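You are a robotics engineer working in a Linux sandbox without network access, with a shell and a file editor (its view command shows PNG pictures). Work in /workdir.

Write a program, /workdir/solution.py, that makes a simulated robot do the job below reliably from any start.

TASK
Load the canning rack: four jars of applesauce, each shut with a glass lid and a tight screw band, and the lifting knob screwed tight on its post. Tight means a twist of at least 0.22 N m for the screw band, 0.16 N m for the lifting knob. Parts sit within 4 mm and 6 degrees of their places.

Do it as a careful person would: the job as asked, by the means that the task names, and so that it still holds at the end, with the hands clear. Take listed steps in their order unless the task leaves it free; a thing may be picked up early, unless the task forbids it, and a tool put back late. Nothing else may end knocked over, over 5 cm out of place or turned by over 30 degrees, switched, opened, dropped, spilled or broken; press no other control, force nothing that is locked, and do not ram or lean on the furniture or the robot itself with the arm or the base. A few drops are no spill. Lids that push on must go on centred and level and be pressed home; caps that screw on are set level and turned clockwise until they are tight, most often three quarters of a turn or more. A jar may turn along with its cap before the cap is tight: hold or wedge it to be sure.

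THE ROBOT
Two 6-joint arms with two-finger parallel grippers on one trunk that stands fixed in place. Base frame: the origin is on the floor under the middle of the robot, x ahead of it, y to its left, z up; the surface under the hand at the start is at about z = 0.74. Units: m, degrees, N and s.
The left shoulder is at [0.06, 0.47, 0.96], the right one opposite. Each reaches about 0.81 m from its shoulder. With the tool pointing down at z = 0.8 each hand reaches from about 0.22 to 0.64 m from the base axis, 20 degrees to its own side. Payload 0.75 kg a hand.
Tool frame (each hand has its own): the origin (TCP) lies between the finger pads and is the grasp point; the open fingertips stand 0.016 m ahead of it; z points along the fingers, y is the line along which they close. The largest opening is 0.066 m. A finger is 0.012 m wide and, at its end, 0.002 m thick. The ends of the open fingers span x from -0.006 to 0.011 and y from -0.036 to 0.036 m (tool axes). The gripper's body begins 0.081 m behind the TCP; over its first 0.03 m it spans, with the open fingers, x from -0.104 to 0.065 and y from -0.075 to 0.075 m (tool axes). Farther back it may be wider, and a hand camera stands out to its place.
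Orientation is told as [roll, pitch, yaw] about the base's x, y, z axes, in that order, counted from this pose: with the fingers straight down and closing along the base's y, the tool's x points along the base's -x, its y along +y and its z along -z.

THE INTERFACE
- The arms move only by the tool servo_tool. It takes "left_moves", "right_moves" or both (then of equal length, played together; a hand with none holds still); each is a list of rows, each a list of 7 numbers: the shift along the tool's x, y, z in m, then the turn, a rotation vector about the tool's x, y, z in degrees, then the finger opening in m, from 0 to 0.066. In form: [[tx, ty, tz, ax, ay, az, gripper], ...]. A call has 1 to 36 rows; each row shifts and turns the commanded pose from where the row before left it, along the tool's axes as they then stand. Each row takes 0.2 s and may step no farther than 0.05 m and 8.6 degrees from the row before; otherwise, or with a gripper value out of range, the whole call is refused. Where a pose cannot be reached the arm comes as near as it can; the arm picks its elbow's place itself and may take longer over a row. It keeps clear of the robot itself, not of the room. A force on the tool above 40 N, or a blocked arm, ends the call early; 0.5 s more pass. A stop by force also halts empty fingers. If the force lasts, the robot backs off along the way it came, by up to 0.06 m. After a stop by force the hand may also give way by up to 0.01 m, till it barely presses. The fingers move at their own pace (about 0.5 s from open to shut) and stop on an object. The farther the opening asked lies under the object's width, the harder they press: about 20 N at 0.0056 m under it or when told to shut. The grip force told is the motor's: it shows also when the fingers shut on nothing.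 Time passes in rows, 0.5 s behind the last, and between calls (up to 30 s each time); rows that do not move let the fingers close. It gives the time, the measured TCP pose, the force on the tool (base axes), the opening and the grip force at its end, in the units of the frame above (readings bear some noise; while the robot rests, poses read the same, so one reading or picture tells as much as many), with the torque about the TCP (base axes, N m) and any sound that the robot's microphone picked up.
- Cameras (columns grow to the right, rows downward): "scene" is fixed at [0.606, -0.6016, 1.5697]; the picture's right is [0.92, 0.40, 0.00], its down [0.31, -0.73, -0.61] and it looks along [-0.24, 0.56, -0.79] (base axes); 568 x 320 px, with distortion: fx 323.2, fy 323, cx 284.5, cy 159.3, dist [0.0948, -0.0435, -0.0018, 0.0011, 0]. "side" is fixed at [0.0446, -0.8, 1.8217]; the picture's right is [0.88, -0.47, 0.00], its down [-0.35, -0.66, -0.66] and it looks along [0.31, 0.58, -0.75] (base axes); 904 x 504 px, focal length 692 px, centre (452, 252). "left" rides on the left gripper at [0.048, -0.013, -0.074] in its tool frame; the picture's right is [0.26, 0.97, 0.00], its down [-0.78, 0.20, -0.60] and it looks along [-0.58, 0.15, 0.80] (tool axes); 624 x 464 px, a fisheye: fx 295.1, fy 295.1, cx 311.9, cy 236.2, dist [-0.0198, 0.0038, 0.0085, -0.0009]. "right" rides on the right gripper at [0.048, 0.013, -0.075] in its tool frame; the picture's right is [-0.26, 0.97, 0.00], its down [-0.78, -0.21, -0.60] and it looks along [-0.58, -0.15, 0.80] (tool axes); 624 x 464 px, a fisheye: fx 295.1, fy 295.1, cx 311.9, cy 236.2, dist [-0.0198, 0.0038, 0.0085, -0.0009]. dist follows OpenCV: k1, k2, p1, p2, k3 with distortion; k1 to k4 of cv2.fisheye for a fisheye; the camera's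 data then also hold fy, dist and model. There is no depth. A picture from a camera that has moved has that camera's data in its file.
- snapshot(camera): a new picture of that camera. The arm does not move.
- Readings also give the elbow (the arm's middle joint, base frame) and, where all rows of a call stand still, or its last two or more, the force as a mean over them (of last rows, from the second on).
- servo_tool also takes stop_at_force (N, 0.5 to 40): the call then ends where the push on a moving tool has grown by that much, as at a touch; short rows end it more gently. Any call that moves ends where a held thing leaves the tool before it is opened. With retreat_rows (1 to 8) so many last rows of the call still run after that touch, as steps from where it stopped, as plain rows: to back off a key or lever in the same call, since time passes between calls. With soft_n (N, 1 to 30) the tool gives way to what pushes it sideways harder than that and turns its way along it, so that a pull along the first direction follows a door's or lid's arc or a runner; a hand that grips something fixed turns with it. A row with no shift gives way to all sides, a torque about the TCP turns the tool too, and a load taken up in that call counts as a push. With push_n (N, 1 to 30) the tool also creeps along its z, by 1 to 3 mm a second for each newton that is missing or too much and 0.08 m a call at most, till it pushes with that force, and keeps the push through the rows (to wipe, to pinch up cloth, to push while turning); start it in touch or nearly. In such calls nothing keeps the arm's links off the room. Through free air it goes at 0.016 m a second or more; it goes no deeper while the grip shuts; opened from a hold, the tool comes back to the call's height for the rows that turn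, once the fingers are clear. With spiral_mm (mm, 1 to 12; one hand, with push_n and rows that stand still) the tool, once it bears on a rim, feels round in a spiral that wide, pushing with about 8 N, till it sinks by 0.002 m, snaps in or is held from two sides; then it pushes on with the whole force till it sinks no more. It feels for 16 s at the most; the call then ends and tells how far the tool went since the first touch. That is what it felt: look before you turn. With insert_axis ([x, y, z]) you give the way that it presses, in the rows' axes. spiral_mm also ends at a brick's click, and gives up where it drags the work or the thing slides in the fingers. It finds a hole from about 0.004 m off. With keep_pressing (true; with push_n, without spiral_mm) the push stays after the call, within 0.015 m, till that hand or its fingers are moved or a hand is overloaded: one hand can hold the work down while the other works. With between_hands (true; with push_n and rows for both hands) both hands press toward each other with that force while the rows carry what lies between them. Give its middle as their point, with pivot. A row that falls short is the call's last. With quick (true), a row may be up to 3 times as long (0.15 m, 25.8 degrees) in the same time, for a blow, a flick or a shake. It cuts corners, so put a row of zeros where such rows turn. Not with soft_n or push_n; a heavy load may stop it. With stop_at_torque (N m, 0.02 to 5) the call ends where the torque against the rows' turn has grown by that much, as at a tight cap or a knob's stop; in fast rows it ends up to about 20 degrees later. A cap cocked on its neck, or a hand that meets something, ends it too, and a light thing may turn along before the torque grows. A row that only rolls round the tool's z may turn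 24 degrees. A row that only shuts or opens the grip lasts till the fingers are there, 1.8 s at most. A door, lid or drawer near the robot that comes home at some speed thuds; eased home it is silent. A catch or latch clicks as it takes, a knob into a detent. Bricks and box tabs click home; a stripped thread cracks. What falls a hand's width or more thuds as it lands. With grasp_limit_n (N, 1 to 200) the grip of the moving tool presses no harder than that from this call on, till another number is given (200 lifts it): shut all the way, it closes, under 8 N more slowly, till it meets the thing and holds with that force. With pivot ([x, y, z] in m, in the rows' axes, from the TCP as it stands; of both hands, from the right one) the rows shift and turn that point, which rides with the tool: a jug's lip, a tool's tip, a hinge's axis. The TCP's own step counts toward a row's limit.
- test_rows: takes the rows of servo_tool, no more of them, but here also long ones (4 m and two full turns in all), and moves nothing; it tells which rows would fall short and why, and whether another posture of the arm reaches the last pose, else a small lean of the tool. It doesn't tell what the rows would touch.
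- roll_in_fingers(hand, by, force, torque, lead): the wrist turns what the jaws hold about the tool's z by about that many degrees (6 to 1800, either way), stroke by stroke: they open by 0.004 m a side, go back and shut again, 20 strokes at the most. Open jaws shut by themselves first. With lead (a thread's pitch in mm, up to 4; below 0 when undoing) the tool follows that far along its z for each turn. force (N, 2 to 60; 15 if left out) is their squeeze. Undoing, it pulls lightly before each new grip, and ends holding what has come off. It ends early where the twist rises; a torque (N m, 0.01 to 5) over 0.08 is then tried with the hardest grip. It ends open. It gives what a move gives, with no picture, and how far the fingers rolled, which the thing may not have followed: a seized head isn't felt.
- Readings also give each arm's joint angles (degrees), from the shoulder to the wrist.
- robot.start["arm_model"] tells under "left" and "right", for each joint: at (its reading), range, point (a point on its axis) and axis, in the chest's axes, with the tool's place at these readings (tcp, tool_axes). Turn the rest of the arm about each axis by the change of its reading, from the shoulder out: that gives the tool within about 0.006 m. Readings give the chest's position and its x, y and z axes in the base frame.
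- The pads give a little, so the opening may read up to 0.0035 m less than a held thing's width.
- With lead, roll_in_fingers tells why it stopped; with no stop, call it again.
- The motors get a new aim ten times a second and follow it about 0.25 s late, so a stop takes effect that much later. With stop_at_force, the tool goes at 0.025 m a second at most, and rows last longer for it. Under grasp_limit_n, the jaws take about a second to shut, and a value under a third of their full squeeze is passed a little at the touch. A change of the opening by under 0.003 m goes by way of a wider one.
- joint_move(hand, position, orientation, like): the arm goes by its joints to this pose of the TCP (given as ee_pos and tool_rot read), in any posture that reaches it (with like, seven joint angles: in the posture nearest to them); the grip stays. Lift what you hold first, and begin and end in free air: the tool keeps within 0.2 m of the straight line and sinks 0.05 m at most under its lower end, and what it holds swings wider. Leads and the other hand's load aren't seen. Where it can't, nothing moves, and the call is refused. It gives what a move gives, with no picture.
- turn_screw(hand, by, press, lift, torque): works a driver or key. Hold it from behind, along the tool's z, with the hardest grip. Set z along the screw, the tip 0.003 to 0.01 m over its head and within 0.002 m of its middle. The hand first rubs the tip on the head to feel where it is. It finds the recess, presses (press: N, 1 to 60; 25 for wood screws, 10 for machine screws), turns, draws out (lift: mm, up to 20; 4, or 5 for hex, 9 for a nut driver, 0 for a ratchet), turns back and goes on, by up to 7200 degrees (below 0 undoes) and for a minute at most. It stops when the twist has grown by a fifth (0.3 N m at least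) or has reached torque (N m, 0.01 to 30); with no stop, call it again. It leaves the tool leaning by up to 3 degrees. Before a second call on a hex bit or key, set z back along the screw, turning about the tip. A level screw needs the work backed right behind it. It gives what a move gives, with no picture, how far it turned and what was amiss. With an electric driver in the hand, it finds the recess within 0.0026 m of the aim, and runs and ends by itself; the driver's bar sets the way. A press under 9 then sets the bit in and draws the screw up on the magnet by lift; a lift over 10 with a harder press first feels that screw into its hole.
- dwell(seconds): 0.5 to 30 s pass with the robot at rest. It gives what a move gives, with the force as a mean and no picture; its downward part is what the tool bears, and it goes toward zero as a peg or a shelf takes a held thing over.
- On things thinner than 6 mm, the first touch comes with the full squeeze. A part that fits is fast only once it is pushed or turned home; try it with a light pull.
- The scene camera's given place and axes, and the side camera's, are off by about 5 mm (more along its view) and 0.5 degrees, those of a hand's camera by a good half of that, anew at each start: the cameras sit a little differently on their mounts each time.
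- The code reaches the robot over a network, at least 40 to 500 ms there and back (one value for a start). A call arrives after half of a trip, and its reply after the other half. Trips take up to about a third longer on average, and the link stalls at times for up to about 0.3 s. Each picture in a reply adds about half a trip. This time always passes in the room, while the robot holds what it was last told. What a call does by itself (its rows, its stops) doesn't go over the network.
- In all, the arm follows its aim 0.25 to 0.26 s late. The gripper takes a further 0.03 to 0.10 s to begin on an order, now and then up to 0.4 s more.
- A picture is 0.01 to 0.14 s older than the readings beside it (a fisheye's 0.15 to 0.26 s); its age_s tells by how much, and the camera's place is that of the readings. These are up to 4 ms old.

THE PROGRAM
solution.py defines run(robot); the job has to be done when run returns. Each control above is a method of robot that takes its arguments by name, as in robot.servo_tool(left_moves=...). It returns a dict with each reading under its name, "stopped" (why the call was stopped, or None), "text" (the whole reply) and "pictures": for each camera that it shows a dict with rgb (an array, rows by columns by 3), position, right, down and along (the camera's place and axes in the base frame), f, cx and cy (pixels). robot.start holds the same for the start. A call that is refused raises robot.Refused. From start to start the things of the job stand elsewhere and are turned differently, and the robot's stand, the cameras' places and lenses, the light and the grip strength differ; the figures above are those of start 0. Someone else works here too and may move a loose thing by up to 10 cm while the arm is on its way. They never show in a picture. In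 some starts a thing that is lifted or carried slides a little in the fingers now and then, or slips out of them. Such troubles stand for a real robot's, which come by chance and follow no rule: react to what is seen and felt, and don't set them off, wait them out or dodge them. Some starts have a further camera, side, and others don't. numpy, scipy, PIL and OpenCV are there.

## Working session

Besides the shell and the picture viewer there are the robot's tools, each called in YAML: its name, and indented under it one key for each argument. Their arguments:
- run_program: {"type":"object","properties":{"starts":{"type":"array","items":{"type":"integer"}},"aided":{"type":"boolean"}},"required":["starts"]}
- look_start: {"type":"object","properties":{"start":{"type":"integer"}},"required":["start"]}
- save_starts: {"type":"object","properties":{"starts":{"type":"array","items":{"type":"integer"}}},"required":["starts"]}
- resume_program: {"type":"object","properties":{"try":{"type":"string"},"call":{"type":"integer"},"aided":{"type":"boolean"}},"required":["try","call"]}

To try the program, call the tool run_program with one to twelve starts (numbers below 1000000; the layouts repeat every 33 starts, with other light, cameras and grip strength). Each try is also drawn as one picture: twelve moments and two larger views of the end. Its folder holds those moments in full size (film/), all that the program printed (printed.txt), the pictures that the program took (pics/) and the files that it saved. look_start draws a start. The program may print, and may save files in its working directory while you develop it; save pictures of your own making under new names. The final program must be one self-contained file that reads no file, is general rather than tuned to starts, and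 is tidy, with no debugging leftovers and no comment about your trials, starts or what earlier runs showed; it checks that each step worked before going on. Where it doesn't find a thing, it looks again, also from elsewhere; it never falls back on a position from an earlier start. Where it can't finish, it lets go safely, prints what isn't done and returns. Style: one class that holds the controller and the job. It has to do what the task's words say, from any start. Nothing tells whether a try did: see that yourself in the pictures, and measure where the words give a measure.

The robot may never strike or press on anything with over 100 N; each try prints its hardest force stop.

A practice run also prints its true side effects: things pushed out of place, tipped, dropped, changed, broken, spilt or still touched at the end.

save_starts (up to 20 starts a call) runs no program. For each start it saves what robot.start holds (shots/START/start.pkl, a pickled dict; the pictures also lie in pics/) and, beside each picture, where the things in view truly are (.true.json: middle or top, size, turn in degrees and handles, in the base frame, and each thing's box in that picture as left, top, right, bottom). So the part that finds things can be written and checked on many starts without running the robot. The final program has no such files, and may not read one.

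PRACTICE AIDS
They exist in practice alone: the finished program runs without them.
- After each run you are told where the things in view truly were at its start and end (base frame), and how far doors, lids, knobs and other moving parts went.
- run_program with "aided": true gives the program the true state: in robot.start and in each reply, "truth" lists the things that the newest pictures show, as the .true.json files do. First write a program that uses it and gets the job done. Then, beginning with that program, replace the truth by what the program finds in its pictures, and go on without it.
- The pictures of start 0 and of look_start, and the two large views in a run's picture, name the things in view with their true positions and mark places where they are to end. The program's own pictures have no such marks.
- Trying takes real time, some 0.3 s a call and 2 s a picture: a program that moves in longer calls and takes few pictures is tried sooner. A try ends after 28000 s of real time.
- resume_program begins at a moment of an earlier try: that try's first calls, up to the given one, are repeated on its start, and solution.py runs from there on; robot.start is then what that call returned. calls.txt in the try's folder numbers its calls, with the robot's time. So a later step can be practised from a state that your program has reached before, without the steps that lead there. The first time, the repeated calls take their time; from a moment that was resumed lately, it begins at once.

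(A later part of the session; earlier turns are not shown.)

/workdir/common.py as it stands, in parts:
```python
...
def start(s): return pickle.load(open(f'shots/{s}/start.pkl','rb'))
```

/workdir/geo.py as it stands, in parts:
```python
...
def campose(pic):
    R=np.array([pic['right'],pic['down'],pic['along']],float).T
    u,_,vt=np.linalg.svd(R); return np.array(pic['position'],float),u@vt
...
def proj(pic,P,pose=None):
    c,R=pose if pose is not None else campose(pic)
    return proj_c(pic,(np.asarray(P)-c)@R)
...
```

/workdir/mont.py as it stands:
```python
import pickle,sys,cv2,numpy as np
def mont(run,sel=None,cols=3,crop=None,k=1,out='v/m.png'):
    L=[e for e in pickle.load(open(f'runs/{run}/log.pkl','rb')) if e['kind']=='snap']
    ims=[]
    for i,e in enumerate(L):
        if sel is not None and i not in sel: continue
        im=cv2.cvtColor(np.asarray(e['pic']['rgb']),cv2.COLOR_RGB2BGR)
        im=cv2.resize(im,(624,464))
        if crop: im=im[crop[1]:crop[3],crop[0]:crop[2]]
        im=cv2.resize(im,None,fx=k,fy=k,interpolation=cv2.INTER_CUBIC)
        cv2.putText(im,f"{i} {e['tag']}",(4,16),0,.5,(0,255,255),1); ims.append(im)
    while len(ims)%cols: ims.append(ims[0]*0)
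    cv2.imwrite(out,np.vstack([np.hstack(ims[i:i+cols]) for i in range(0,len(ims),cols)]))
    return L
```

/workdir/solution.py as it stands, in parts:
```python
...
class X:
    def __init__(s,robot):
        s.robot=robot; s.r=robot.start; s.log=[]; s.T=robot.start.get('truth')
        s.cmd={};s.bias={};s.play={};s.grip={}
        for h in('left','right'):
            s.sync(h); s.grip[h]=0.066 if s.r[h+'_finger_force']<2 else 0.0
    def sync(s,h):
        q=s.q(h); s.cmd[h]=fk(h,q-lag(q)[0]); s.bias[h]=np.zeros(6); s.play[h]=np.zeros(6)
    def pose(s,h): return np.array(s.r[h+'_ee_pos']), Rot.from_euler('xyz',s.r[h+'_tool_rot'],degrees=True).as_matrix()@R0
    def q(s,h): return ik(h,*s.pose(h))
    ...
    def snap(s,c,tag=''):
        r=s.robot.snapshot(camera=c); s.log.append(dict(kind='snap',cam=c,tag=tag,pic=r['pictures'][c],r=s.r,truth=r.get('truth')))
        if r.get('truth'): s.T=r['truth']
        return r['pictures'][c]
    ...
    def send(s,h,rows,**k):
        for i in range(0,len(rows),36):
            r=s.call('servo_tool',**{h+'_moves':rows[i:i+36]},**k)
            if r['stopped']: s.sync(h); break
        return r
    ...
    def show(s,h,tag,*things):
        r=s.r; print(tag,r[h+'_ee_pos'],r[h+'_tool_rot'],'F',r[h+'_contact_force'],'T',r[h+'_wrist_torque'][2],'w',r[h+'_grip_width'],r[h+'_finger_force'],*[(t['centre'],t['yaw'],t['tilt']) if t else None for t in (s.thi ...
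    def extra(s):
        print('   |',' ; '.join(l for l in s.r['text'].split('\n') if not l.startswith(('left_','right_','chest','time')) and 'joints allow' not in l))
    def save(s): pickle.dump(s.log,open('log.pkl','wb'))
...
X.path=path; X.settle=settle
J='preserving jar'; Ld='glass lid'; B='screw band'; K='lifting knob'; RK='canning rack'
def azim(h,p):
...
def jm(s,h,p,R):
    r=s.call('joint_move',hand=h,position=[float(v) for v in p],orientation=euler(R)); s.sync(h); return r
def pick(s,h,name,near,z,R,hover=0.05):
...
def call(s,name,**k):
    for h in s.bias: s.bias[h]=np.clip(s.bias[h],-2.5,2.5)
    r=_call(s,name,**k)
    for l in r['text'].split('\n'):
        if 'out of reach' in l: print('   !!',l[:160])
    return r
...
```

```bash
cd /workdir && cat > lib2.py <<'E'
import numpy as np, pickle, time, os, sys, warnings
from scipy.spatial.transform import Rotation as Rot
warnings.simplefilter('ignore')
np.set_printoptions(suppress=True,linewidth=200,precision=4)
R0=np.diag([-1.,1,-1]); L1,L2,L3=0.3059,0.300,0.1997
Z=np.array([0,0,1.])
J='preserving jar'; Ld='glass lid'; B='screw band'; K='lifting knob'; RK='canning rack'
def rv(v): return Rot.from_rotvec(v).as_matrix()
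def logm(R): return Rot.from_matrix(R).as_rotvec()
def wrap(a): return (np.asarray(a)+180)%360-180
def shoulder(h): return np.array([0.06,0.47 if h=='left' else -0.47,0.9602])
def ik(h,p,R):
    w=p-R[:,2]*L3-shoulder(h)
    b=np.arctan2(w[1],w[0]); r=np.hypot(w[0],w[1]); d=np.hypot(r,w[2])
    e=np.pi-np.arccos(np.clip((L1*L1+L2*L2-d*d)/(2*L1*L2),-1,1))
    a=np.arctan2(w[2],r)+np.arccos(np.clip((L1*L1+d*d-L2*L2)/(2*L1*d),-1,1))
    M=(rv([0,0,b])@rv([0,e-a,0])).T@R[:,[2,1,0]]*[1,1,-1]
    u,v,t=Rot.from_matrix(M).as_euler('XYX',degrees=True)
    if abs(u)>90: u,v,t=wrap(u+180),-v,wrap(t+180)
    return np.array([*np.degrees([b,np.pi/2-a,e]),u,v,t])
def fk(h,q):
    b,a,e=np.radians(q[:3]); Rf=rv([0,0,b])@rv([0,e+a-np.pi/2,0])
    w=shoulder(h)+rv([0,0,b])@np.array([np.sin(a),0,np.cos(a)])*L1+Rf[:,0]*L2
    R=((Rf@Rot.from_euler('XYX',q[3:],degrees=True).as_matrix())*[1,1,-1])[:,[2,1,0]]
    return w+R[:,2]*L3,R
def lag(q):
    b,a,e,_,w,_=np.radians(q); F=0.55*L1*np.sin(a)+0.3*L2*np.sin(a+e)+0.1*L3*np.sin(a+e+w)
    lo=np.array([-.18,2*F,-.1,-.17,-.28,-.18]); hi=np.array([.18,.8+9*F,.95,.17,.28,.18])
    return (lo+hi)/2,(hi-lo)/2
def down(yaw=0,tilt=0,az=None):
    az=yaw if az is None else az
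    return rv([0,0,np.radians(az)])@rv([0,-np.radians(tilt),0])@rv([0,0,np.radians(yaw-az)])@R0
def azim(h,p):
    d=np.array(p)[:2]-shoulder(h)[:2]; return np.degrees(np.arctan2(d[1],d[0]))
def euler(R): return [float(v) for v in Rot.from_matrix(R@R0).as_euler('xyz',degrees=True)]
def reach(h,p,emin=24,zs=(0,)):
    for t in range(0,80,2):
        R=down(azim(h,p),t)
        if all(ik(h,np.array(p)+Z*z,R)[2]>emin for z in zs): return R
class X:
    def __init__(s,robot):
        s.robot=robot; s.r=robot.start; s.log=[]; s.T=robot.start.get('truth')
        s.cmd={};s.bias={};s.play={};s.grip={}
        for h in('left','right'):
            s.sync(h); s.grip[h]=0.066 if s.r[h+'_finger_force']<2 else 0.0
    def sync(s,h,exact=False):
        q=s.q(h); s.cmd[h]=s.pose(h) if exact else fk(h,q-lag(q)[0]); s.bias[h]=np.zeros(6); s.play[h]=np.zeros(6)
    def pose(s,h): return np.array(s.r[h+'_ee_pos']), Rot.from_euler('xyz',s.r[h+'_tool_rot'],degrees=True).as_matrix()@R0
    def q(s,h): return ik(h,*s.pose(h))
    def call(s,name,**k):
        r=getattr(s.robot,name)(**k); s.r=r
        if r.get('truth'): s.T=r['truth']
        s.log.append(dict(kind=name,args=k,r=r))
        if r['stopped']: print('  STOP',r['stopped'])
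        for l in r['text'].split('\n'):
            if 'out of reach' in l: print('   !!',l[:160])
        return r
    def snap(s,c,tag=''):
        r=s.robot.snapshot(camera=c); s.log.append(dict(kind='snap',cam=c,tag=tag,pic=r['pictures'][c],r=s.r,truth=r.get('truth')))
        if r.get('truth'): s.T=r['truth']
        return r['pictures'][c]
    def thing(s,name,near):
        c=[t for t in s.T if t['name']==name]
        return min(c,key=lambda t:np.linalg.norm(np.array(t['centre'])[:len(near)]-near)) if c else None
    def at(s,name,near): return np.array(s.thing(name,near)['centre'])
    def rows(s,h,p,R):
        p0,Ra=s.cmd[h]; w=logm(Ra.T@R); n=int(max(1,np.ceil(np.linalg.norm(p-p0)/.049),np.ceil(np.degrees(np.linalg.norm(w))/8.5)))
        s.cmd[h]=(p,R)
        return [[*map(float,(Ra@rv(w*i/n)).T@(p-p0)/n),*map(float,np.degrees(w/n)),float(s.grip[h])] for i in range(n)]
    def send(s,h,rows,**k):
        for i in range(0,len(rows),36):
            r=s.call('servo_tool',**{h+'_moves':rows[i:i+36]},**k)
            if r['stopped']: s.sync(h,True); break
        return r
    def aim(s,h,q,play):
        mid,half=lag(q); p,R=fk(h,q-mid+play*half)
        return p-s.bias[h][:3],rv(-s.bias[h][3:])@R
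    def path(s,h,qs,learn=0,hold=2,relax=True,**k):
        qp=s.q(h); rows=[]
        for q in qs:
            s.play[h]=np.clip(s.play[h]+wrap(q-qp)/0.06,-1,1); qp=q
            rows+=s.rows(h,*s.aim(h,q,s.play[h]))
        rows+=[[0,0,0,0,0,0,s.grip[h]]]*hold
        if relax: rows+=s.rows(h,*s.aim(h,q,0))
        r=s.send(h,rows,**k)
        if learn and not r['stopped']:
            (p,R),(p1,R1)=s.pose(h),fk(h,q)
            s.bias[h]=np.clip(s.bias[h]+learn*np.r_[p-p1,logm(R@R1.T)],-np.repeat([.02,.06],3),np.repeat([.02,.06],3))
        return r
    def move(s,h,p1,R1=None,step=0.02,turn=6,learn=0,**k):
        p0,Ra=s.pose(h); p1=np.array(p1,float); R1=Ra if R1 is None else R1; w=logm(Ra.T@R1)
        n=int(max(1,np.ceil(np.linalg.norm(p1-p0)/step),np.ceil(np.degrees(np.linalg.norm(w))/turn)))
        u=[(i+1)/n for i in range(n)]
        if n>1 or np.linalg.norm(p1-p0)>0.004: u=u[:-1]+[1-.4/n,1-.12/n,1]
        return s.path(h,[ik(h,p0+(p1-p0)*t,Ra@rv(w*t)) for t in u],learn=learn,**k)
    def settle(s,h,p,R,tol=0.0007,n=4,back=Z*0.012,gain=(.9,.7,.6,.5,.5,.5,.5,.5),prof=(0,0,.3,.6,.85,1),dm=(.5,.8,.8,1,1,1)):
        p=np.array(p,float); q1=ik(h,p,R); d=wrap(ik(h,p+back,R)-q1)
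        d=np.where(abs(d)>.05,np.sign(d),1)*np.maximum(abs(d),dm); es=[]
        for i in range(n):
            s.path(h,[q1+d*(1-u) for u in prof],learn=gain[i]); e=s.pose(h)[0]-p; es.append(np.round(e*1000,1))
            if np.hypot(*e[:2])<tol and abs(e[2])<.002: break
        return es
    def jm(s,h,p,R):
        q=ik(h,np.array(p,float),R); s.bias[h]=np.zeros(6); s.play[h]=np.zeros(6); pc,Rc=s.aim(h,q,0)
        r=s.call('joint_move',hand=h,position=[float(v) for v in pc],orientation=euler(Rc)); s.cmd[h]=(pc,Rc); return r
    def jaw(s,h,w,**k):
        s.grip[h]=w; return s.call('servo_tool',**{h+'_moves':[[0,0,0,0,0,0,w]]*2},**k)
    def show(s,h,tag,*things):
        r=s.r; print(tag,r[h+'_ee_pos'],r[h+'_tool_rot'],'F',r[h+'_contact_force'],'T',r[h+'_wrist_torque'][2],'w',r[h+'_grip_width'],r[h+'_finger_force'],*[(t['centre'],t['yaw'],t['tilt']) if t else None for t in (s.thing(n,s.pose(h)[0]) for n in things)])
    def extra(s):
        print('   |',' ; '.join(l for l in s.r['text'].split('\n') if not l.startswith(('left_','right_','chest','time')) and 'joints allow' not in l))
    def park(s,h): s.move(h,[0.27,0.42*(1 if h=='left' else -1),1.0],down(),step=.045,turn=8)
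    def pick(s,h,name,near,z,R,hover=0.05,force=20):
        p=np.array([*near[:2],z]); s.grip[h]=.066
        s.move(h,p+Z*.13,R,step=.04,turn=8); s.move(h,p+Z*hover,R); s.snap(h,'hover '+name); c=s.at(name,near); p[:2]=c[:2]
        s.settle(h,p+Z*.025,R,tol=.001,n=2); s.snap(h,'pre '+name); s.move(h,p,R); s.jaw(h,0,grasp_limit_n=force); s.show(h,'grip'); s.move(h,p+Z*.13,R); s.snap(h,'held '+name); s.show(h,'held',name)
    def held(s,h,name):
        s.snap(h,'held'); return s.at(name,s.pose(h)[0])-s.pose(h)[0]
    def over(s,h,name,tgt,R,n=2):
        for i in range(n):
            off=s.held(h,name); es=s.settle(h,np.array(tgt)-off,R,tol=.0007,n=3)
        s.snap(h,'over '+name); s.show(h,'over',name)
    def save(s): pickle.dump(s.log,open('log.pkl','wb'))
def run(robot):
    x=X(robot)
    try: main(x)
    finally: x.save()
E
cat > exp8.py <<'E'
def main(x):
    h='right'; g='left'; x.snap(h,'s')
    def sh(tag,cam=h):
        x.snap(cam,tag); r=x.r; b=x.thing(B,[.369,-.01,.92]); j=x.thing(J,[.369,-.01,.9])
        print(tag,r['right_ee_pos'],r['right_tool_rot'][2],'F',r['right_contact_force'],'T',r['right_wrist_torque'][2],r['left_wrist_torque'][2],'b',b['centre'],b['yaw'],b['tilt'],'j',j['centre'],j['yaw'],j['tilt'],'rel',(j['yaw']-b['yaw'])%360)
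    p,R=x.pose(h); x.jm(h,p,R); sh('jm')
    c=x.at(J,[.369,-.01,.9]); az=azim(g,c); R=down(az,90); p=c-Z*.008
    x.jm(g,p-R[:,2]*.09,R); x.show(g,'jm')
    x.move(g,p-R[:,2]*.05,R,learn=.8); x.snap(g,'side0'); x.snap('side','side')
    print(x.settle(g,p-R[:,2]*.04,R,back=-R[:,2]*.012)); x.snap(g,'side1');x.show(g,'pre')
    x.move(g,p,R); x.snap(g,'side2'); x.show(g,'at'); x.jaw(g,0); x.show(g,'grip'); sh('grip'); x.snap(g,'side3'); x.snap('side','side'); x.snap('scene','side')
    x.call('servo_tool',right_moves=[[0,0,0,0,0,0,0]]*2); sh('0')
    for i in range(10):
        x.call('servo_tool',right_moves=[[0,0,0.0,0,0,5,0]]*2); sh('cw')
E
cat lib2.py exp8.py > solution.py
```

```text
(no output)
```

resume_program:
  try: "runs/015_start1"
  call: 73
  aided: true

```text
start 1: the program ran to its end; ended at 124 s after 40 calls; force stops 0; side effects: can jar is still touched; picture: runs/017_start1/film.png
truly, at the start (base frame, m): canning rack middle [0.534, -0.001, 0.798], turned -90.0 degrees; preserving jar middle [0.525, 0.194, 0.774], turned 85.0 degrees; glass lid middle [0.355, -0.405, 0.746], turned -174.0 degrees; preserving jar middle [0.368, -0.01, 0.774], turned 177.0 degrees; glass lid middle [0.333, -0.218, 0.754], turned -96.0 degrees; preserving jar middle [0.437, 0.19, 0.774], turned -146.0 degrees; glass lid middle [0.501, -0.212, 0.754], turned 82.0 degrees; preserving jar middle [0.681, 0.195, 0.774], turned -171.0 degrees; glass lid middle [0.568, -0.212, 0.754], turned -111.0 degrees; screw band middle [0.345, -0.315, 0.75], turned 112.0 degrees; screw band middle [0.45, -0.357, 0.75], turned 31.0 degrees; screw band middle [0.668, -0.357, 0.75], turned 165.0 degrees; screw band middle [0.562, -0.323, 0.75], turned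 160.0 degrees; lifting knob middle [0.349, 0.069, 0.757], turned 164.0 degrees; lid board middle [0.463, -0.207, 0.744], turned 82.0 degrees; gear head middle [0.448, -0.435, 0.766], turned -90.0 degrees
truly, at the end (base frame, m): canning rack middle [0.534, -0.001, 0.798], turned -90.0 degrees; preserving jar middle [0.525, 0.194, 0.774], turned 85.0 degrees; glass lid middle [0.391, -0.037, 0.913], turned 171.0 degrees; preserving jar middle [0.376, -0.015, 0.889], turned 117.0 degrees; glass lid middle [0.333, -0.218, 0.754], turned -96.0 degrees; preserving jar middle [0.437, 0.19, 0.774], turned -146.0 degrees; glass lid middle [0.501, -0.212, 0.754], turned 82.0 degrees; preserving jar middle [0.681, 0.195, 0.774], turned -171.0 degrees; glass lid middle [0.568, -0.212, 0.754], turned -111.0 degrees; screw band middle [0.39, -0.036, 0.912], turned -11.0 degrees; screw band middle [0.45, -0.357, 0.75], turned 31.0 degrees; screw band middle [0.668, -0.357, 0.75], turned 165.0 degrees; screw band middle [0.562, -0.323, 0.75], turned 160.0 degrees; lifting knob middle [0.349, 0.069, 0.757], turned 164.0 degrees; lid board middle [0.463, -0.207, 0.744], turned 82.0 degrees; leaflet middle [0.809, -0.077, 0.873], turned -89.0 degrees
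jm [0.366, -0.0121, 0.9279] 56.9 F [-1.7, -1.9, -3.7] T 0.03 -0.02 b [0.369, -0.012, 0.923] 43.0 1 j [0.368, -0.012, 0.888] 85.0 1 rel 42.0
jm [0.3237, 0.0611, 0.8909] [-167.8, -88.9, 110.5] F [1.6, -1.7, 3.3] T -0.01 w 0.0661 0.0
[array([0.3, 0.7, 0.8]), array([-0.8, -1.6,  1.5]), array([-0.1, -0.1, -1. ])]
pre [0.3464, 0.0216, 0.879] [11.3, -89.8, -68.8] F [1.1, -3.2, -3.1] T 0.04 w 0.0661 0.0
at [0.364, -0.0143, 0.879] [-32.4, -89.9, -25.6] F [-1.2, -2.8, -0.4] T 0.05 w 0.0661 0.1
grip [0.3623, -0.0147, 0.8789] [65.4, -89.6, -123.8] F [-0.6, -3.3, 0.4] T -0.08 w 0.0561 33.0
grip [0.3706, -0.0142, 0.9282] 56.5 F [1.9, 0.1, -3.0] T -0.02 -0.08 b [0.373, -0.014, 0.924] 43.0 4 j [0.375, -0.012, 0.889] 127.0 4 rel 84.0
0 [0.3705, -0.0141, 0.9282] 56.5 F [2.3, -0.4, -2.8] T -0.01 -0.06 b [0.373, -0.014, 0.924] 43.0 4 j [0.375, -0.012, 0.889] 127.0 4 rel 84.0
cw [0.3695, -0.013, 0.9267] 47.1 F [8.8, 10.1, 1.3] T 0.04 -0.03 b [0.372, -0.013, 0.922] 34.0 5 j [0.374, -0.012, 0.888] 127.0 5 rel 93.0
cw [0.3677, -0.0126, 0.9269] 37.3 F [-3.0, -5.7, -5.5] T 0.06 0.01 b [0.371, -0.013, 0.923] 24.0 5 j [0.373, -0.012, 0.888] 127.0 5 rel 103.0
cw [0.3674, -0.0118, 0.9271] 27.3 F [-3.9, -5.8, -6.3] T 0.08 -0.04 b [0.371, -0.013, 0.923] 14.0 5 j [0.373, -0.012, 0.888] 128.0 5 rel 114.0
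cw [0.3668, -0.0113, 0.9272] 17.4 F [-1.2, -2.0, -4.8] T 0.07 -0.04 b [0.37, -0.012, 0.923] 4.0 5 j [0.373, -0.012, 0.889] 128.0 5 rel 124.0
cw [0.366, -0.0108, 0.9273] 8.0 F [-1.9, -2.5, -4.2] T 0.26 -0.15 b [0.369, -0.012, 0.923] -5.0 5 j [0.372, -0.012, 0.889] 128.0 5 rel 133.0
cw [0.3649, -0.0102, 0.9276] -0.7 F [-4.6, -4.2, -3.7] T 0.52 -0.5 b [0.37, -0.012, 0.923] -11.0 4 j [0.372, -0.012, 0.889] 127.0 4 rel 138.0
cw [0.3626, -0.0086, 0.9285] -9.9 F [-1.8, -1.1, -2.5] T 0.66 -0.52 b [0.37, -0.011, 0.924] -15.0 3 j [0.372, -0.011, 0.89] 124.0 3 rel 139.0
cw [0.3611, -0.0067, 0.9295] -21.4 F [0.3, 5.8, -1.7] T 0.27 -0.23 b [0.37, -0.012, 0.925] -21.0 2 j [0.37, -0.011, 0.89] 120.0 2 rel 141.0
cw [0.3598, -0.0058, 0.9299] -32.4 F [5.3, 13.0, 2.7] T 0.03 0.13 b [0.378, -0.019, 0.923] -21.0 15 j [0.373, -0.012, 0.89] 118.0 15 rel 139.0
  STOP stopped in row 2 (right hand): the held thing left the tool; the commanded pose is now the measured one
cw [0.3598, -0.0045, 0.9309] -41.2 F [-2.6, -3.6, -1.2] T -0.04 -0.03 b [0.39, -0.036, 0.912] -11.0 48 j [0.376, -0.015, 0.889] 117.0 48 rel 128.0
```

```bash
cd /workdir; python - <<'E'
from mont import *
L=mont('017_start1',[2,3,4,5,6,7,8,9,16],cols=3)
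E
```

```text
(no output)
```

View /workdir/v/m.png

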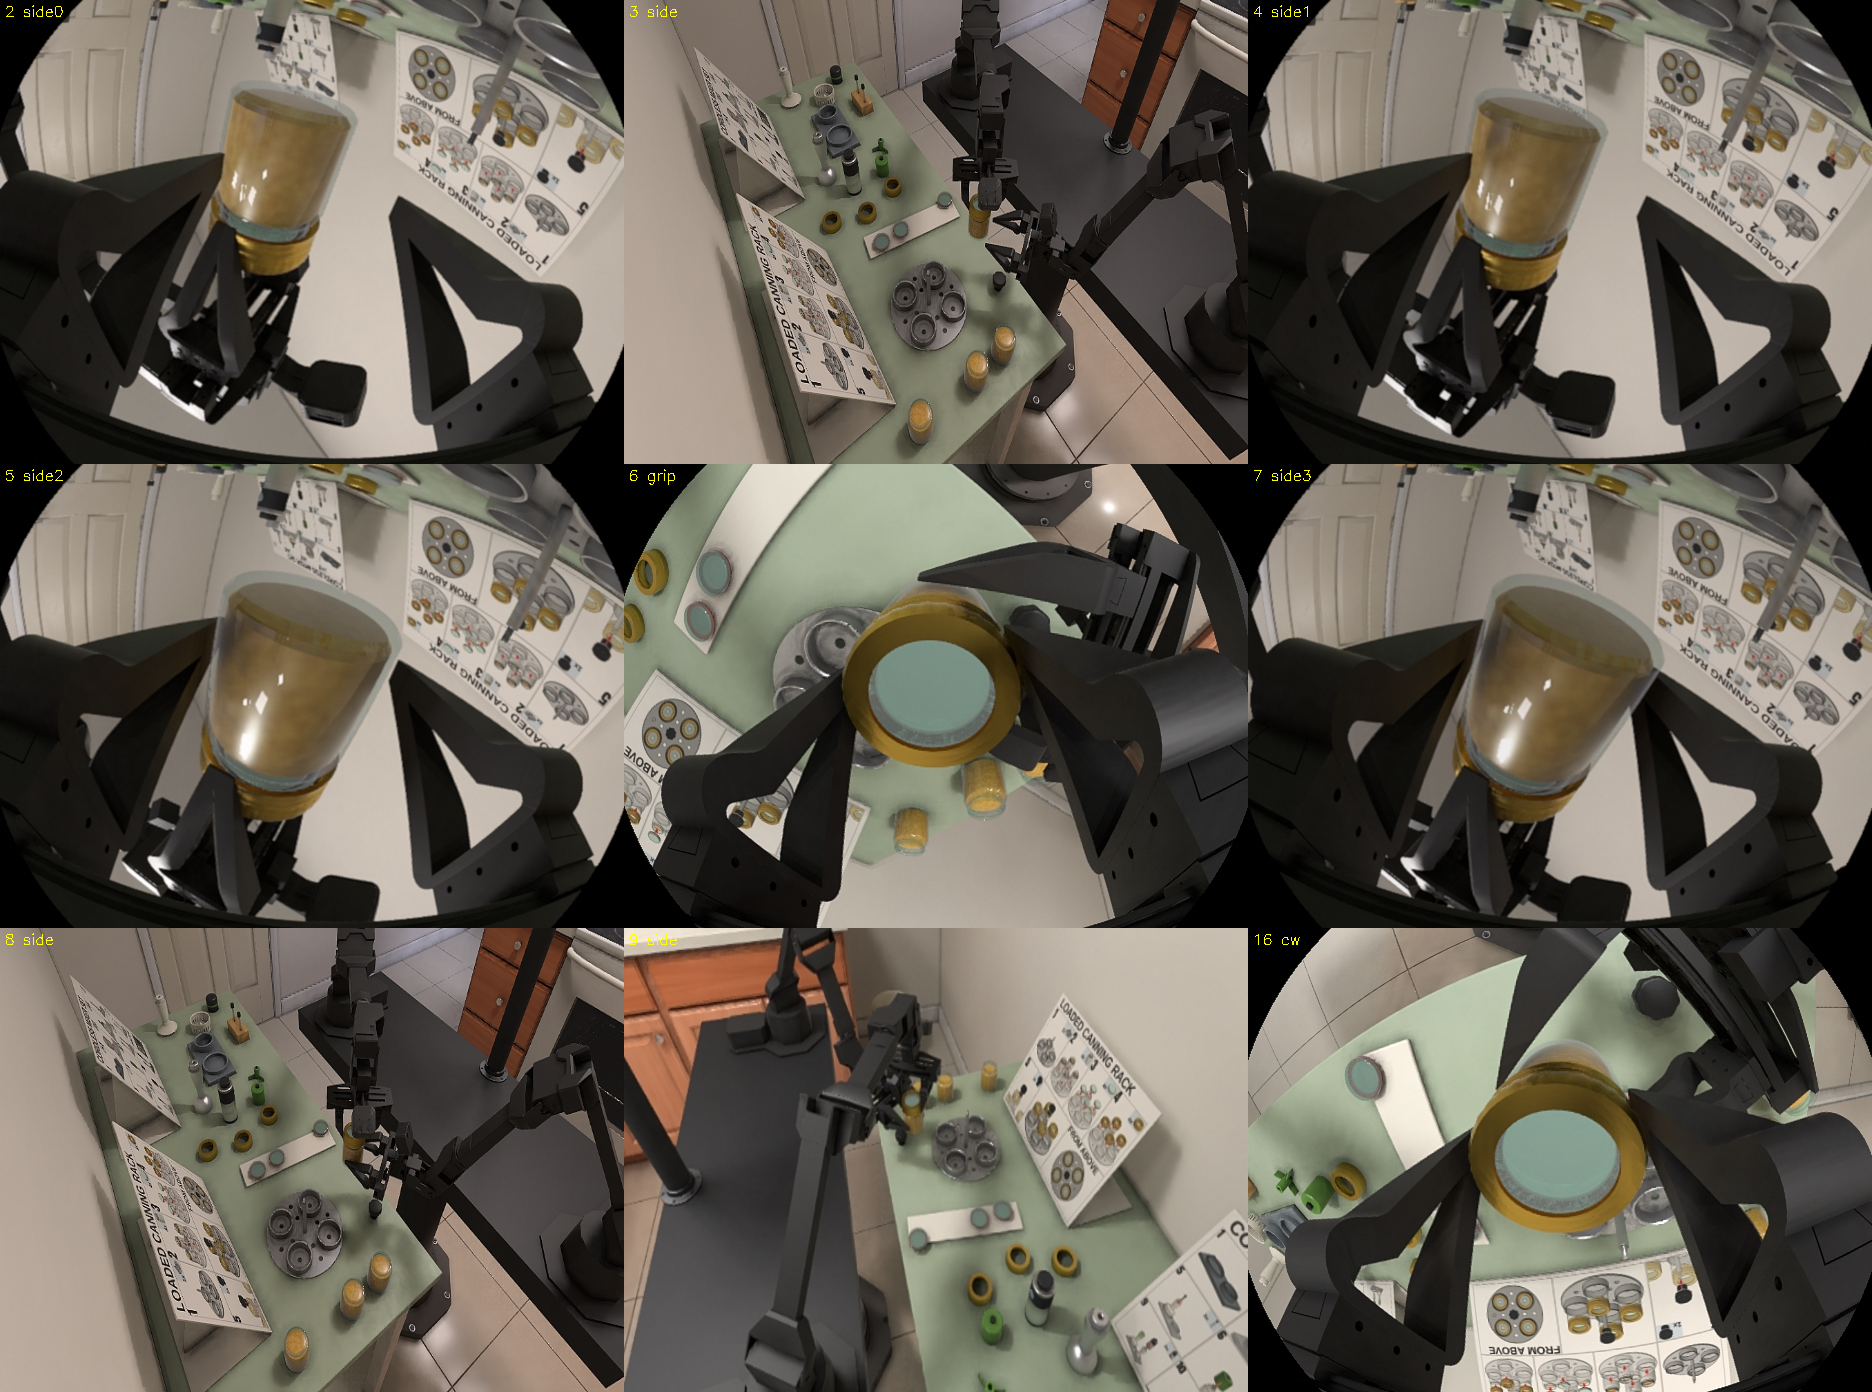

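```bash
cd /workdir && python - <<'E'
import pickle
for r in ('005_start0','005_start1'):
    T,A,L=pickle.load(open(f'runs/{r}/log.pkl','rb'))
    print(r,[(i,e['h'][0],e['tag']) for i,e in enumerate(L)])
for r in ('008_start27','009_start27'):
    L=[e for e in pickle.load(open(f'runs/{r}/log.pkl','rb')) if e['kind']=='snap']
    print(r,[(i,e['cam'][0],e['tag']) for i,e in enumerate(L)])
E
cat > zoom.py <<'E'
import pickle,cv2,numpy as np
from geo import *
def pics(run):
    D=pickle.load(open(f'runs/{run}/log.pkl','rb'))
    if isinstance(D,tuple):
        return [dict(e,truth=D[0],cam=e['h']) for e in D[-1] if e.get('pic')]
    return [e for e in D if e['kind']=='snap']
def zoom(e,c,half=80,k=3,gain=1.0):
    im=cv2.cvtColor(np.asarray(e['pic']['rgb']),cv2.COLOR_RGB2BGR)
    u,v=(proj(e['pic'],np.array(c)) if len(c)==3 else np.array(c)).astype(int)
    im=cv2.copyMakeBorder(im,300,300,300,300,0)[v+300-half:v+300+half,u+300-half:u+300+half]
    return cv2.resize(np.clip(im*gain,0,255).astype(np.uint8),None,fx=k,fy=k,interpolation=cv2.INTER_CUBIC),(u-half,v-half)
def grid(ims,cols,out='v/m.png'):
    ims=list(ims); H=max(i.shape[0] for i in ims); W=max(i.shape[1] for i in ims)
    ims=[cv2.copyMakeBorder(i,0,H-i.shape[0],0,W-i.shape[1],0) for i in ims]
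    while len(ims)%cols: ims.append(ims[0]*0)
    cv2.imwrite(out,np.vstack([np.hstack(ims[i:i+cols]) for i in range(0,len(ims),cols)]))
def closest(runs,name,n=3,maxang=45):
    out=[]
    for r in runs:
        for i,e in enumerate(pics(r)):
            if e['cam'] not in('left','right'): continue
            c,R=campose(e['pic'])
            for t in e['truth'] or []:
                if t['name']==name:
                    d=np.array(t['centre'])-c
                    if np.degrees(np.arccos(d@R[:,2]/np.linalg.norm(d)))<maxang: out.append((np.linalg.norm(d),r,i,e,t))
    out.sort(key=lambda a:a[0]); return out
E
python - <<'E'
from zoom import *
runs=['005_start0','005_start1','008_start27','009_start27','014_start1']
ims=[]
for name,idx in (('preserving jar',None),('lifting knob',None)):
    o=closest(runs,name)
    if name[0]=='p': o=[a for a in o if a[1] in('005_start0','005_start1','008_start27')]
    for a in o[:4]:
        print(name,a[:3]); ims.append(zoom(a[3],a[4]['centre'],80 if name[0]=='p' else 60,3 if name[0]=='p' else 4,1.2 if name[0]=='p' else 1.8)[0])
grid(ims,4)
E
```

```text
005_start0 [(0, 'l', 'park'), (1, 'r', 'rack'), (2, 'r', 'rack'), (3, 'r', 'band'), (4, 'r', 'band'), (5, 'r', 'band'), (6, 'r', 'band'), (7, 'r', 'band'), (8, 'r', 'lid'), (9, 'r', 'lid'), (10, 'r', 'lid'), (11, 'r', 'lid'), (12, 'r', 'lid'), (13, 'r', 'lid'), (14, 'r', 'knob'), (15, 'r', 'knob'), (16, 'r', 'knob'), (17, 'r', 'park'), (18, 'l', 'rack'), (19, 'l', 'rack'), (20, 'l', 'jar'), (21, 'l', 'jar'), (22, 'l', 'jar'), (23, 'l', 'jar'), (24, 'l', 'jar'), (25, 'l', 'jar'), (26, 'l', 'jar'), (27, 'l', 'jar')]
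005_start1 [(0, 'l', 'park'), (1, 'r', 'rack'), (2, 'r', 'rack'), (3, 'r', 'band'), (4, 'r', 'band'), (5, 'r', 'band'), (6, 'r', 'band'), (7, 'r', 'lid'), (8, 'r', 'lid'), (9, 'r', 'lid'), (10, 'r', 'lid'), (11, 'r', 'lid'), (12, 'r', 'lid'), (13, 'r', 'lid'), (14, 'r', 'lid'), (15, 'r', 'knob'), (16, 'r', 'park'), (17, 'l', 'rack'), (18, 'l', 'rack'), (19, 'l', 'jar'), (20, 'l', 'jar'), (21, 'l', 'jar'), (22, 'l', 'jar'), (23, 'l', 'jar'), (24, 'l', 'jar'), (25, 'l', 'jar'), (26, 'l', 'jar')]
008_start27 [(0, 'l', 'jar'), (1, 'l', 'jar'), (2, 'l', 'jar'), (3, 'l', 'jarheld'), (4, 'l', 'jarheld'), (5, 's', ''), (6, 'l', 'jarheld'), (7, 'l', 'jarin'), (8, 'l', 'lid'), (9, 'l', 'lid'), (10, 'l', 'lidheld'), (11, 's', '')]
009_start27 [(0, 's', ''), (1, 'l', 'lidheld'), (2, 'l', 'lidheld'), (3, 'l', 'lidon'), (4, 'l', 'band'), (5, 'l', 'band'), (6, 'l', 'bandheld'), (7, 'l', 'bandheld'), (8, 'l', 'bandheld'), (9, 'l', 'bandon')]
preserving jar (np.float64(0.10436589481243382), '008_start27', 3)
preserving jar (np.float64(0.10446899061444026), '008_start27', 2)
preserving jar (np.float64(0.10569441801722547), '008_start27', 6)
preserving jar (np.float64(0.10589740317873715), '008_start27', 4)
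lifting knob (np.float64(0.12627992714600372), '005_start0', 16)
lifting knob (np.float64(0.13348475568393564), '005_start1', 15)
lifting knob (np.float64(0.13450386611543919), '005_start0', 15)
lifting knob (np.float64(0.1421908928166639), '009_start27', 4)
```

View /workdir/v/m.png

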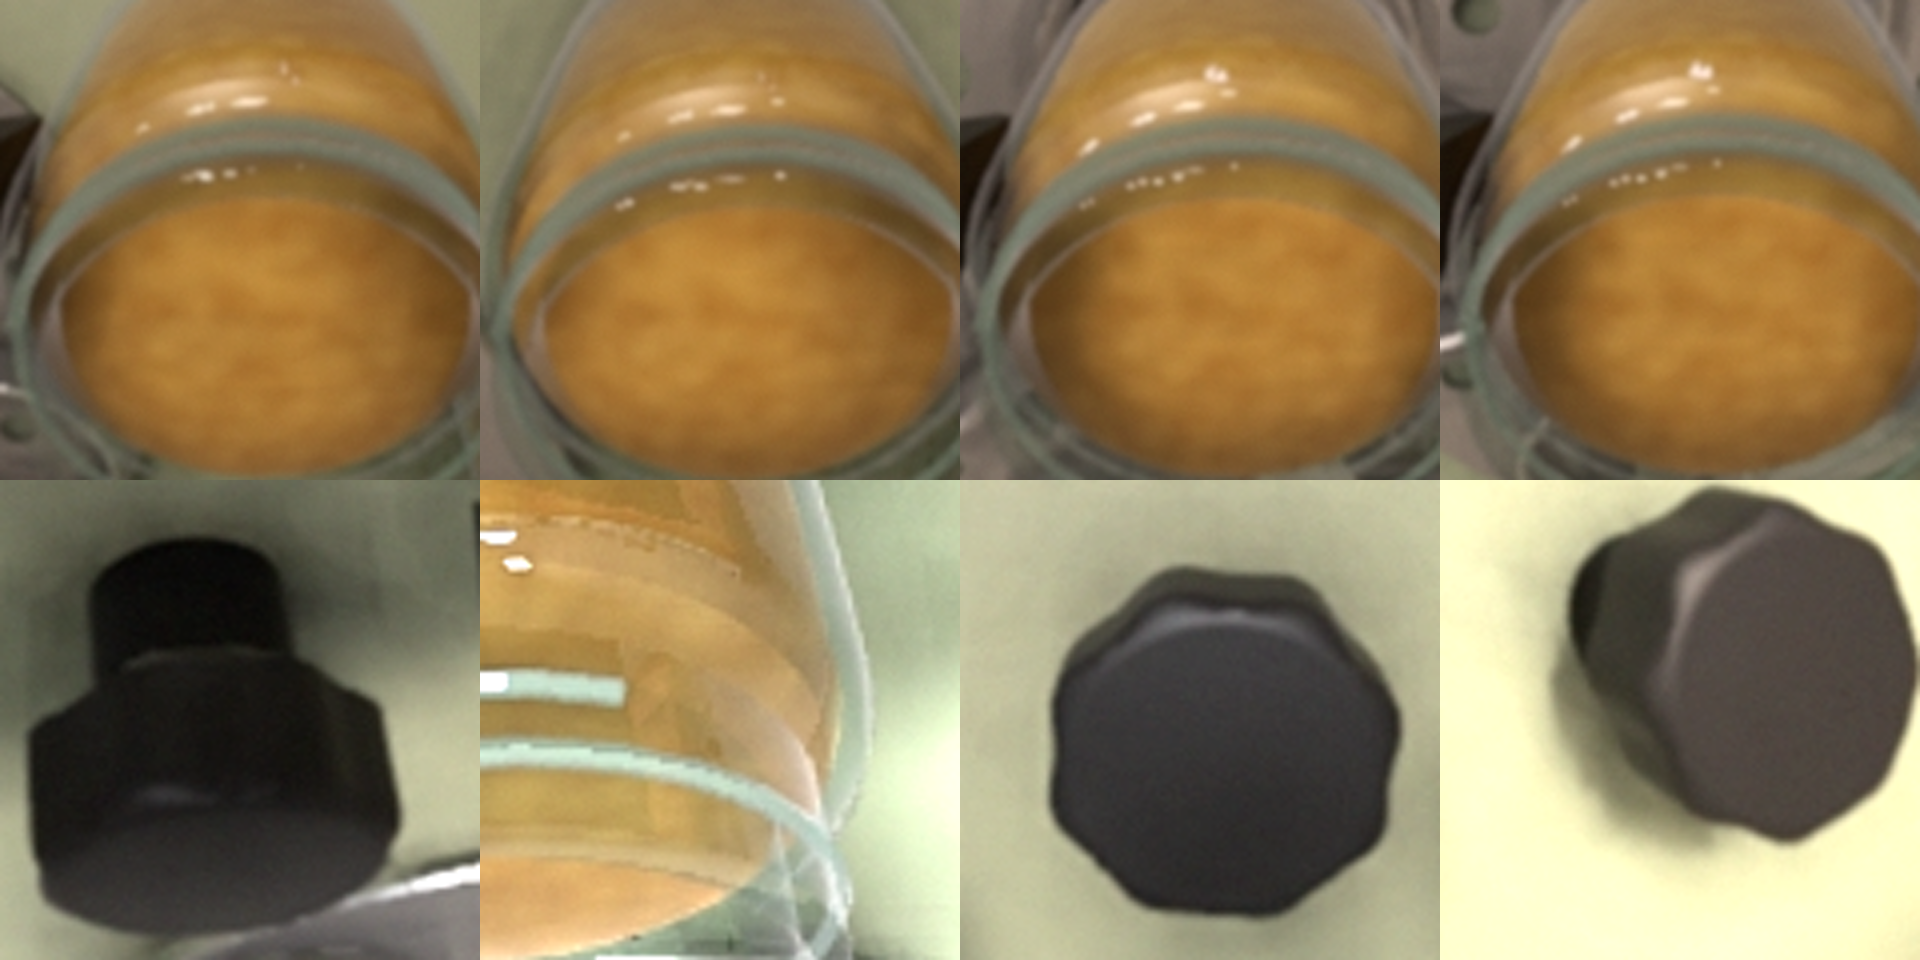

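```bash
cd /workdir && cat > exp9.py <<'E'
def main(x):
    x.park('left'); C=np.array([.534,-.001])
    for h,j,w in (('right',[.368,-.01],[.047,-.047]),('left',[.681,.195],[.047,.047]),('left',[.525,.194],[-.047,-.047]),('left',[.437,.19],[-.047,.047])):
        w=C+w
        t=max(np.degrees(np.arccos(-reach(h,[*p,.79],zs=(0,.1))[2,2])) for p in (j,w)); print('tilt',t)
        x.pick(h,J,j,.787,down(azim(h,j),t),hover=.07,force=200)
        R=down(azim(h,w),t); x.move(h,[*w,.92],R,step=.03); x.move(h,[*w,.84],R,learn=.8); x.snap(h,'above well')
        x.over(h,J,[*w,.803],R); p=x.pose(h)[0]; x.move(h,p-Z*.024,R,step=.006); x.snap(h,'in'); x.show(h,'in',J,RK)
        x.jaw(h,.066); x.move(h,x.pose(h)[0]+Z*.05-R[:,2]*.05,R); x.snap(h,'left'); x.show(h,'out',J); C=x.at(RK,C)[:2]
        x.move(h,x.pose(h)[0]+Z*.05,R)
        if h=='right': x.park(h)
    h='left'; x.snap(h,'loaded')
E
cat lib2.py exp9.py > solution.py
```

```text
(no output)
```

run_program:
  starts: [1]
  aided: true

```text
start 1: the program ran to its end; ended at 191 s after 113 calls; force stops 1, the hardest at 40 N; side effects: none; picture: runs/018_start1/film.png
truly, at the start (base frame, m): canning rack middle [0.534, -0.001, 0.798], turned -90.0 degrees; preserving jar middle [0.525, 0.194, 0.774], turned 85.0 degrees; glass lid middle [0.355, -0.405, 0.746], turned -174.0 degrees; preserving jar middle [0.368, -0.01, 0.774], turned 177.0 degrees; glass lid middle [0.333, -0.218, 0.754], turned -96.0 degrees; preserving jar middle [0.437, 0.19, 0.774], turned -146.0 degrees; glass lid middle [0.501, -0.212, 0.754], turned 82.0 degrees; preserving jar middle [0.681, 0.195, 0.774], turned -171.0 degrees; glass lid middle [0.568, -0.212, 0.754], turned -111.0 degrees; screw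 band middle [0.345, -0.315, 0.75], turned 112.0 degrees; screw band middle [0.45, -0.357, 0.75], turned 31.0 degrees; screw band middle [0.668, -0.357, 0.75], turned 165.0 degrees; screw band middle [0.562, -0.323, 0.75], turned 160.0 degrees; lifting knob middle [0.349, 0.069, 0.757], turned 164.0 degrees; lid board middle [0.463, -0.207, 0.744], turned 82.0 degrees; gear head middle [0.448, -0.435, 0.766], turned -90.0 degrees
truly, at the end (base frame, m): canning rack middle [0.534, -0.001, 0.798], turned -90.0 degrees; preserving jar middle [0.488, -0.048, 0.779], turned 64.0 degrees; glass lid middle [0.355, -0.405, 0.746], turned -174.0 degrees; preserving jar middle [0.58, -0.048, 0.779], turned 159.0 degrees; glass lid middle [0.333, -0.218, 0.754], turned -96.0 degrees; preserving jar middle [0.486, 0.045, 0.779], turned -152.0 degrees; glass lid middle [0.501, -0.212, 0.754], turned 82.0 degrees; preserving jar middle [0.58, 0.045, 0.779], turned -170.0 degrees; glass lid middle [0.568, -0.212, 0.754], turned -111.0 degrees; screw band middle [0.345, -0.315, 0.75], turned 112.0 degrees; screw band middle [0.45, -0.357, 0.75], turned 31.0 degrees; screw band middle [0.668, -0.357, 0.75], turned 165.0 degrees; screw band middle [0.562, -0.323, 0.75], turned 160.0 degrees; lifting knob middle [0.349, 0.069, 0.757], turned 164.0 degrees; gear head middle [0.448, -0.435, 0.766], turned -90.0 degrees; mashing paddle middle [0.405, -0.518, 0.757], turned 110.0 degrees
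[0.5783, -0.0481, 0.8089] [0.1, -27.8, 39.0] F [3.1, 2.4, -2.8] T -0.01 w 0.0546 32.5 ([0.578, -0.049, 0.796], 159.0, 0)
in [0.5791, -0.0479, 0.7924] [0.0, -28.4, 39.0] F [-7.0, -6.3, -0.7] T 0.0 w 0.0546 33.1 ([0.579, -0.048, 0.779], 159.0, 0) ([0.534, -0.001, 0.798], -90.0, 0)
out [0.5621, -0.0602, 0.889] [0.2, -28.0, 38.9] F [2.4, 2.2, -0.3] T -0.03 w 0.066 0.1 ([0.58, -0.048, 0.779], 159.0, 0)
tilt 30.000000000000004
  STOP stopped in row 1 (left hand): the force on the tool passed its limit at 40 N (the readings are from after the stop); the commanded pose is now the measured one
grip [0.6919, 0.1918, 0.8138] [0.2, -33.1, -23.8] F [8.3, -2.7, 2.9] T -0.02 w 0.0272 0.0
held [0.6774, 0.1921, 0.933] [-0.2, -31.9, -24.4] F [10.3, -5.2, -1.4] T -0.03 w 0.004 32.9 ([0.671, 0.174, 0.893], -157.0, 2)
over [0.5915, 0.0605, 0.8556] [-0.1, -30.0, -39.4] F [-4.0, 3.3, -3.9] T -0.03 w 0.0039 32.9 ([0.58, 0.045, 0.816], -171.0, 3)
in [0.591, 0.0598, 0.8425] [-0.1, -29.7, -39.0] F [5.8, -5.2, -3.1] T 0.0 w 0.0039 33.0 ([0.58, 0.045, 0.803], -171.0, 3) ([0.534, -0.001, 0.798], -90.0, 0)
out [0.5656, 0.0792, 0.9507] [0.1, -30.4, -39.1] F [-4.3, 3.9, -3.5] T -0.02 w 0.0659 0.1 ([0.58, 0.045, 0.779], -170.0, 0)
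tilt 27.999999999999996
grip [0.5274, 0.192, 0.7977] [0.2, -28.4, -30.8] F [-0.6, 0.2, -0.3] T 0.0 w 0.055 33.5
held [0.5168, 0.2005, 0.9228] [0.3, -27.8, -31.0] F [-4.2, 1.9, -3.9] T -0.01 w 0.055 32.4 ([0.514, 0.205, 0.899], 85.0, 0)
over [0.4888, -0.0534, 0.8359] [0.1, -28.3, -50.3] F [-5.7, 6.3, -4.0] T 0.0 w 0.055 32.8 ([0.488, -0.048, 0.814], 65.0, 1)
in [0.4902, -0.0532, 0.8224] [-0.1, -28.0, -50.3] F [1.1, -0.5, -3.0] T -0.02 w 0.055 33.6 ([0.49, -0.048, 0.8], 65.0, 1) ([0.534, -0.001, 0.798], -90.0, 0)
out [0.4719, -0.0322, 0.932] [-0.1, -28.7, -50.3] F [-5.1, 5.6, -2.2] T 0.02 w 0.066 0.1 ([0.488, -0.048, 0.779], 64.0, 0)
tilt 8.000000000000027
grip [0.4389, 0.1901, 0.7909] [0.4, -8.2, -36.9] F [-0.6, 1.8, -0.2] T 0.05 w 0.0545 33.0
held [0.4295, 0.194, 0.9193] [0.3, -7.8, -37.0] F [2.6, -2.4, -1.6] T -0.04 w 0.0545 32.4 ([0.429, 0.196, 0.902], -145.0, 1)
over [0.4866, 0.0442, 0.8297] [-0.1, -8.1, -44.7] F [-6.0, 5.7, -3.6] T 0.02 w 0.0544 32.1 ([0.486, 0.046, 0.814], -153.0, 2)
in [0.4871, 0.0449, 0.814] [0.1, -7.9, -44.8] F [-0.1, 0.3, -1.8] T -0.04 w 0.0544 32.8 ([0.487, 0.047, 0.798], -153.0, 2) ([0.534, -0.001, 0.798], -90.0, 0)
out [0.4779, 0.0526, 0.9283] [0.1, -8.7, -45.0] F [5.6, -4.7, 0.9] T 0.0 w 0.0659 0.1 ([0.486, 0.045, 0.779], -152.0, 0)
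```

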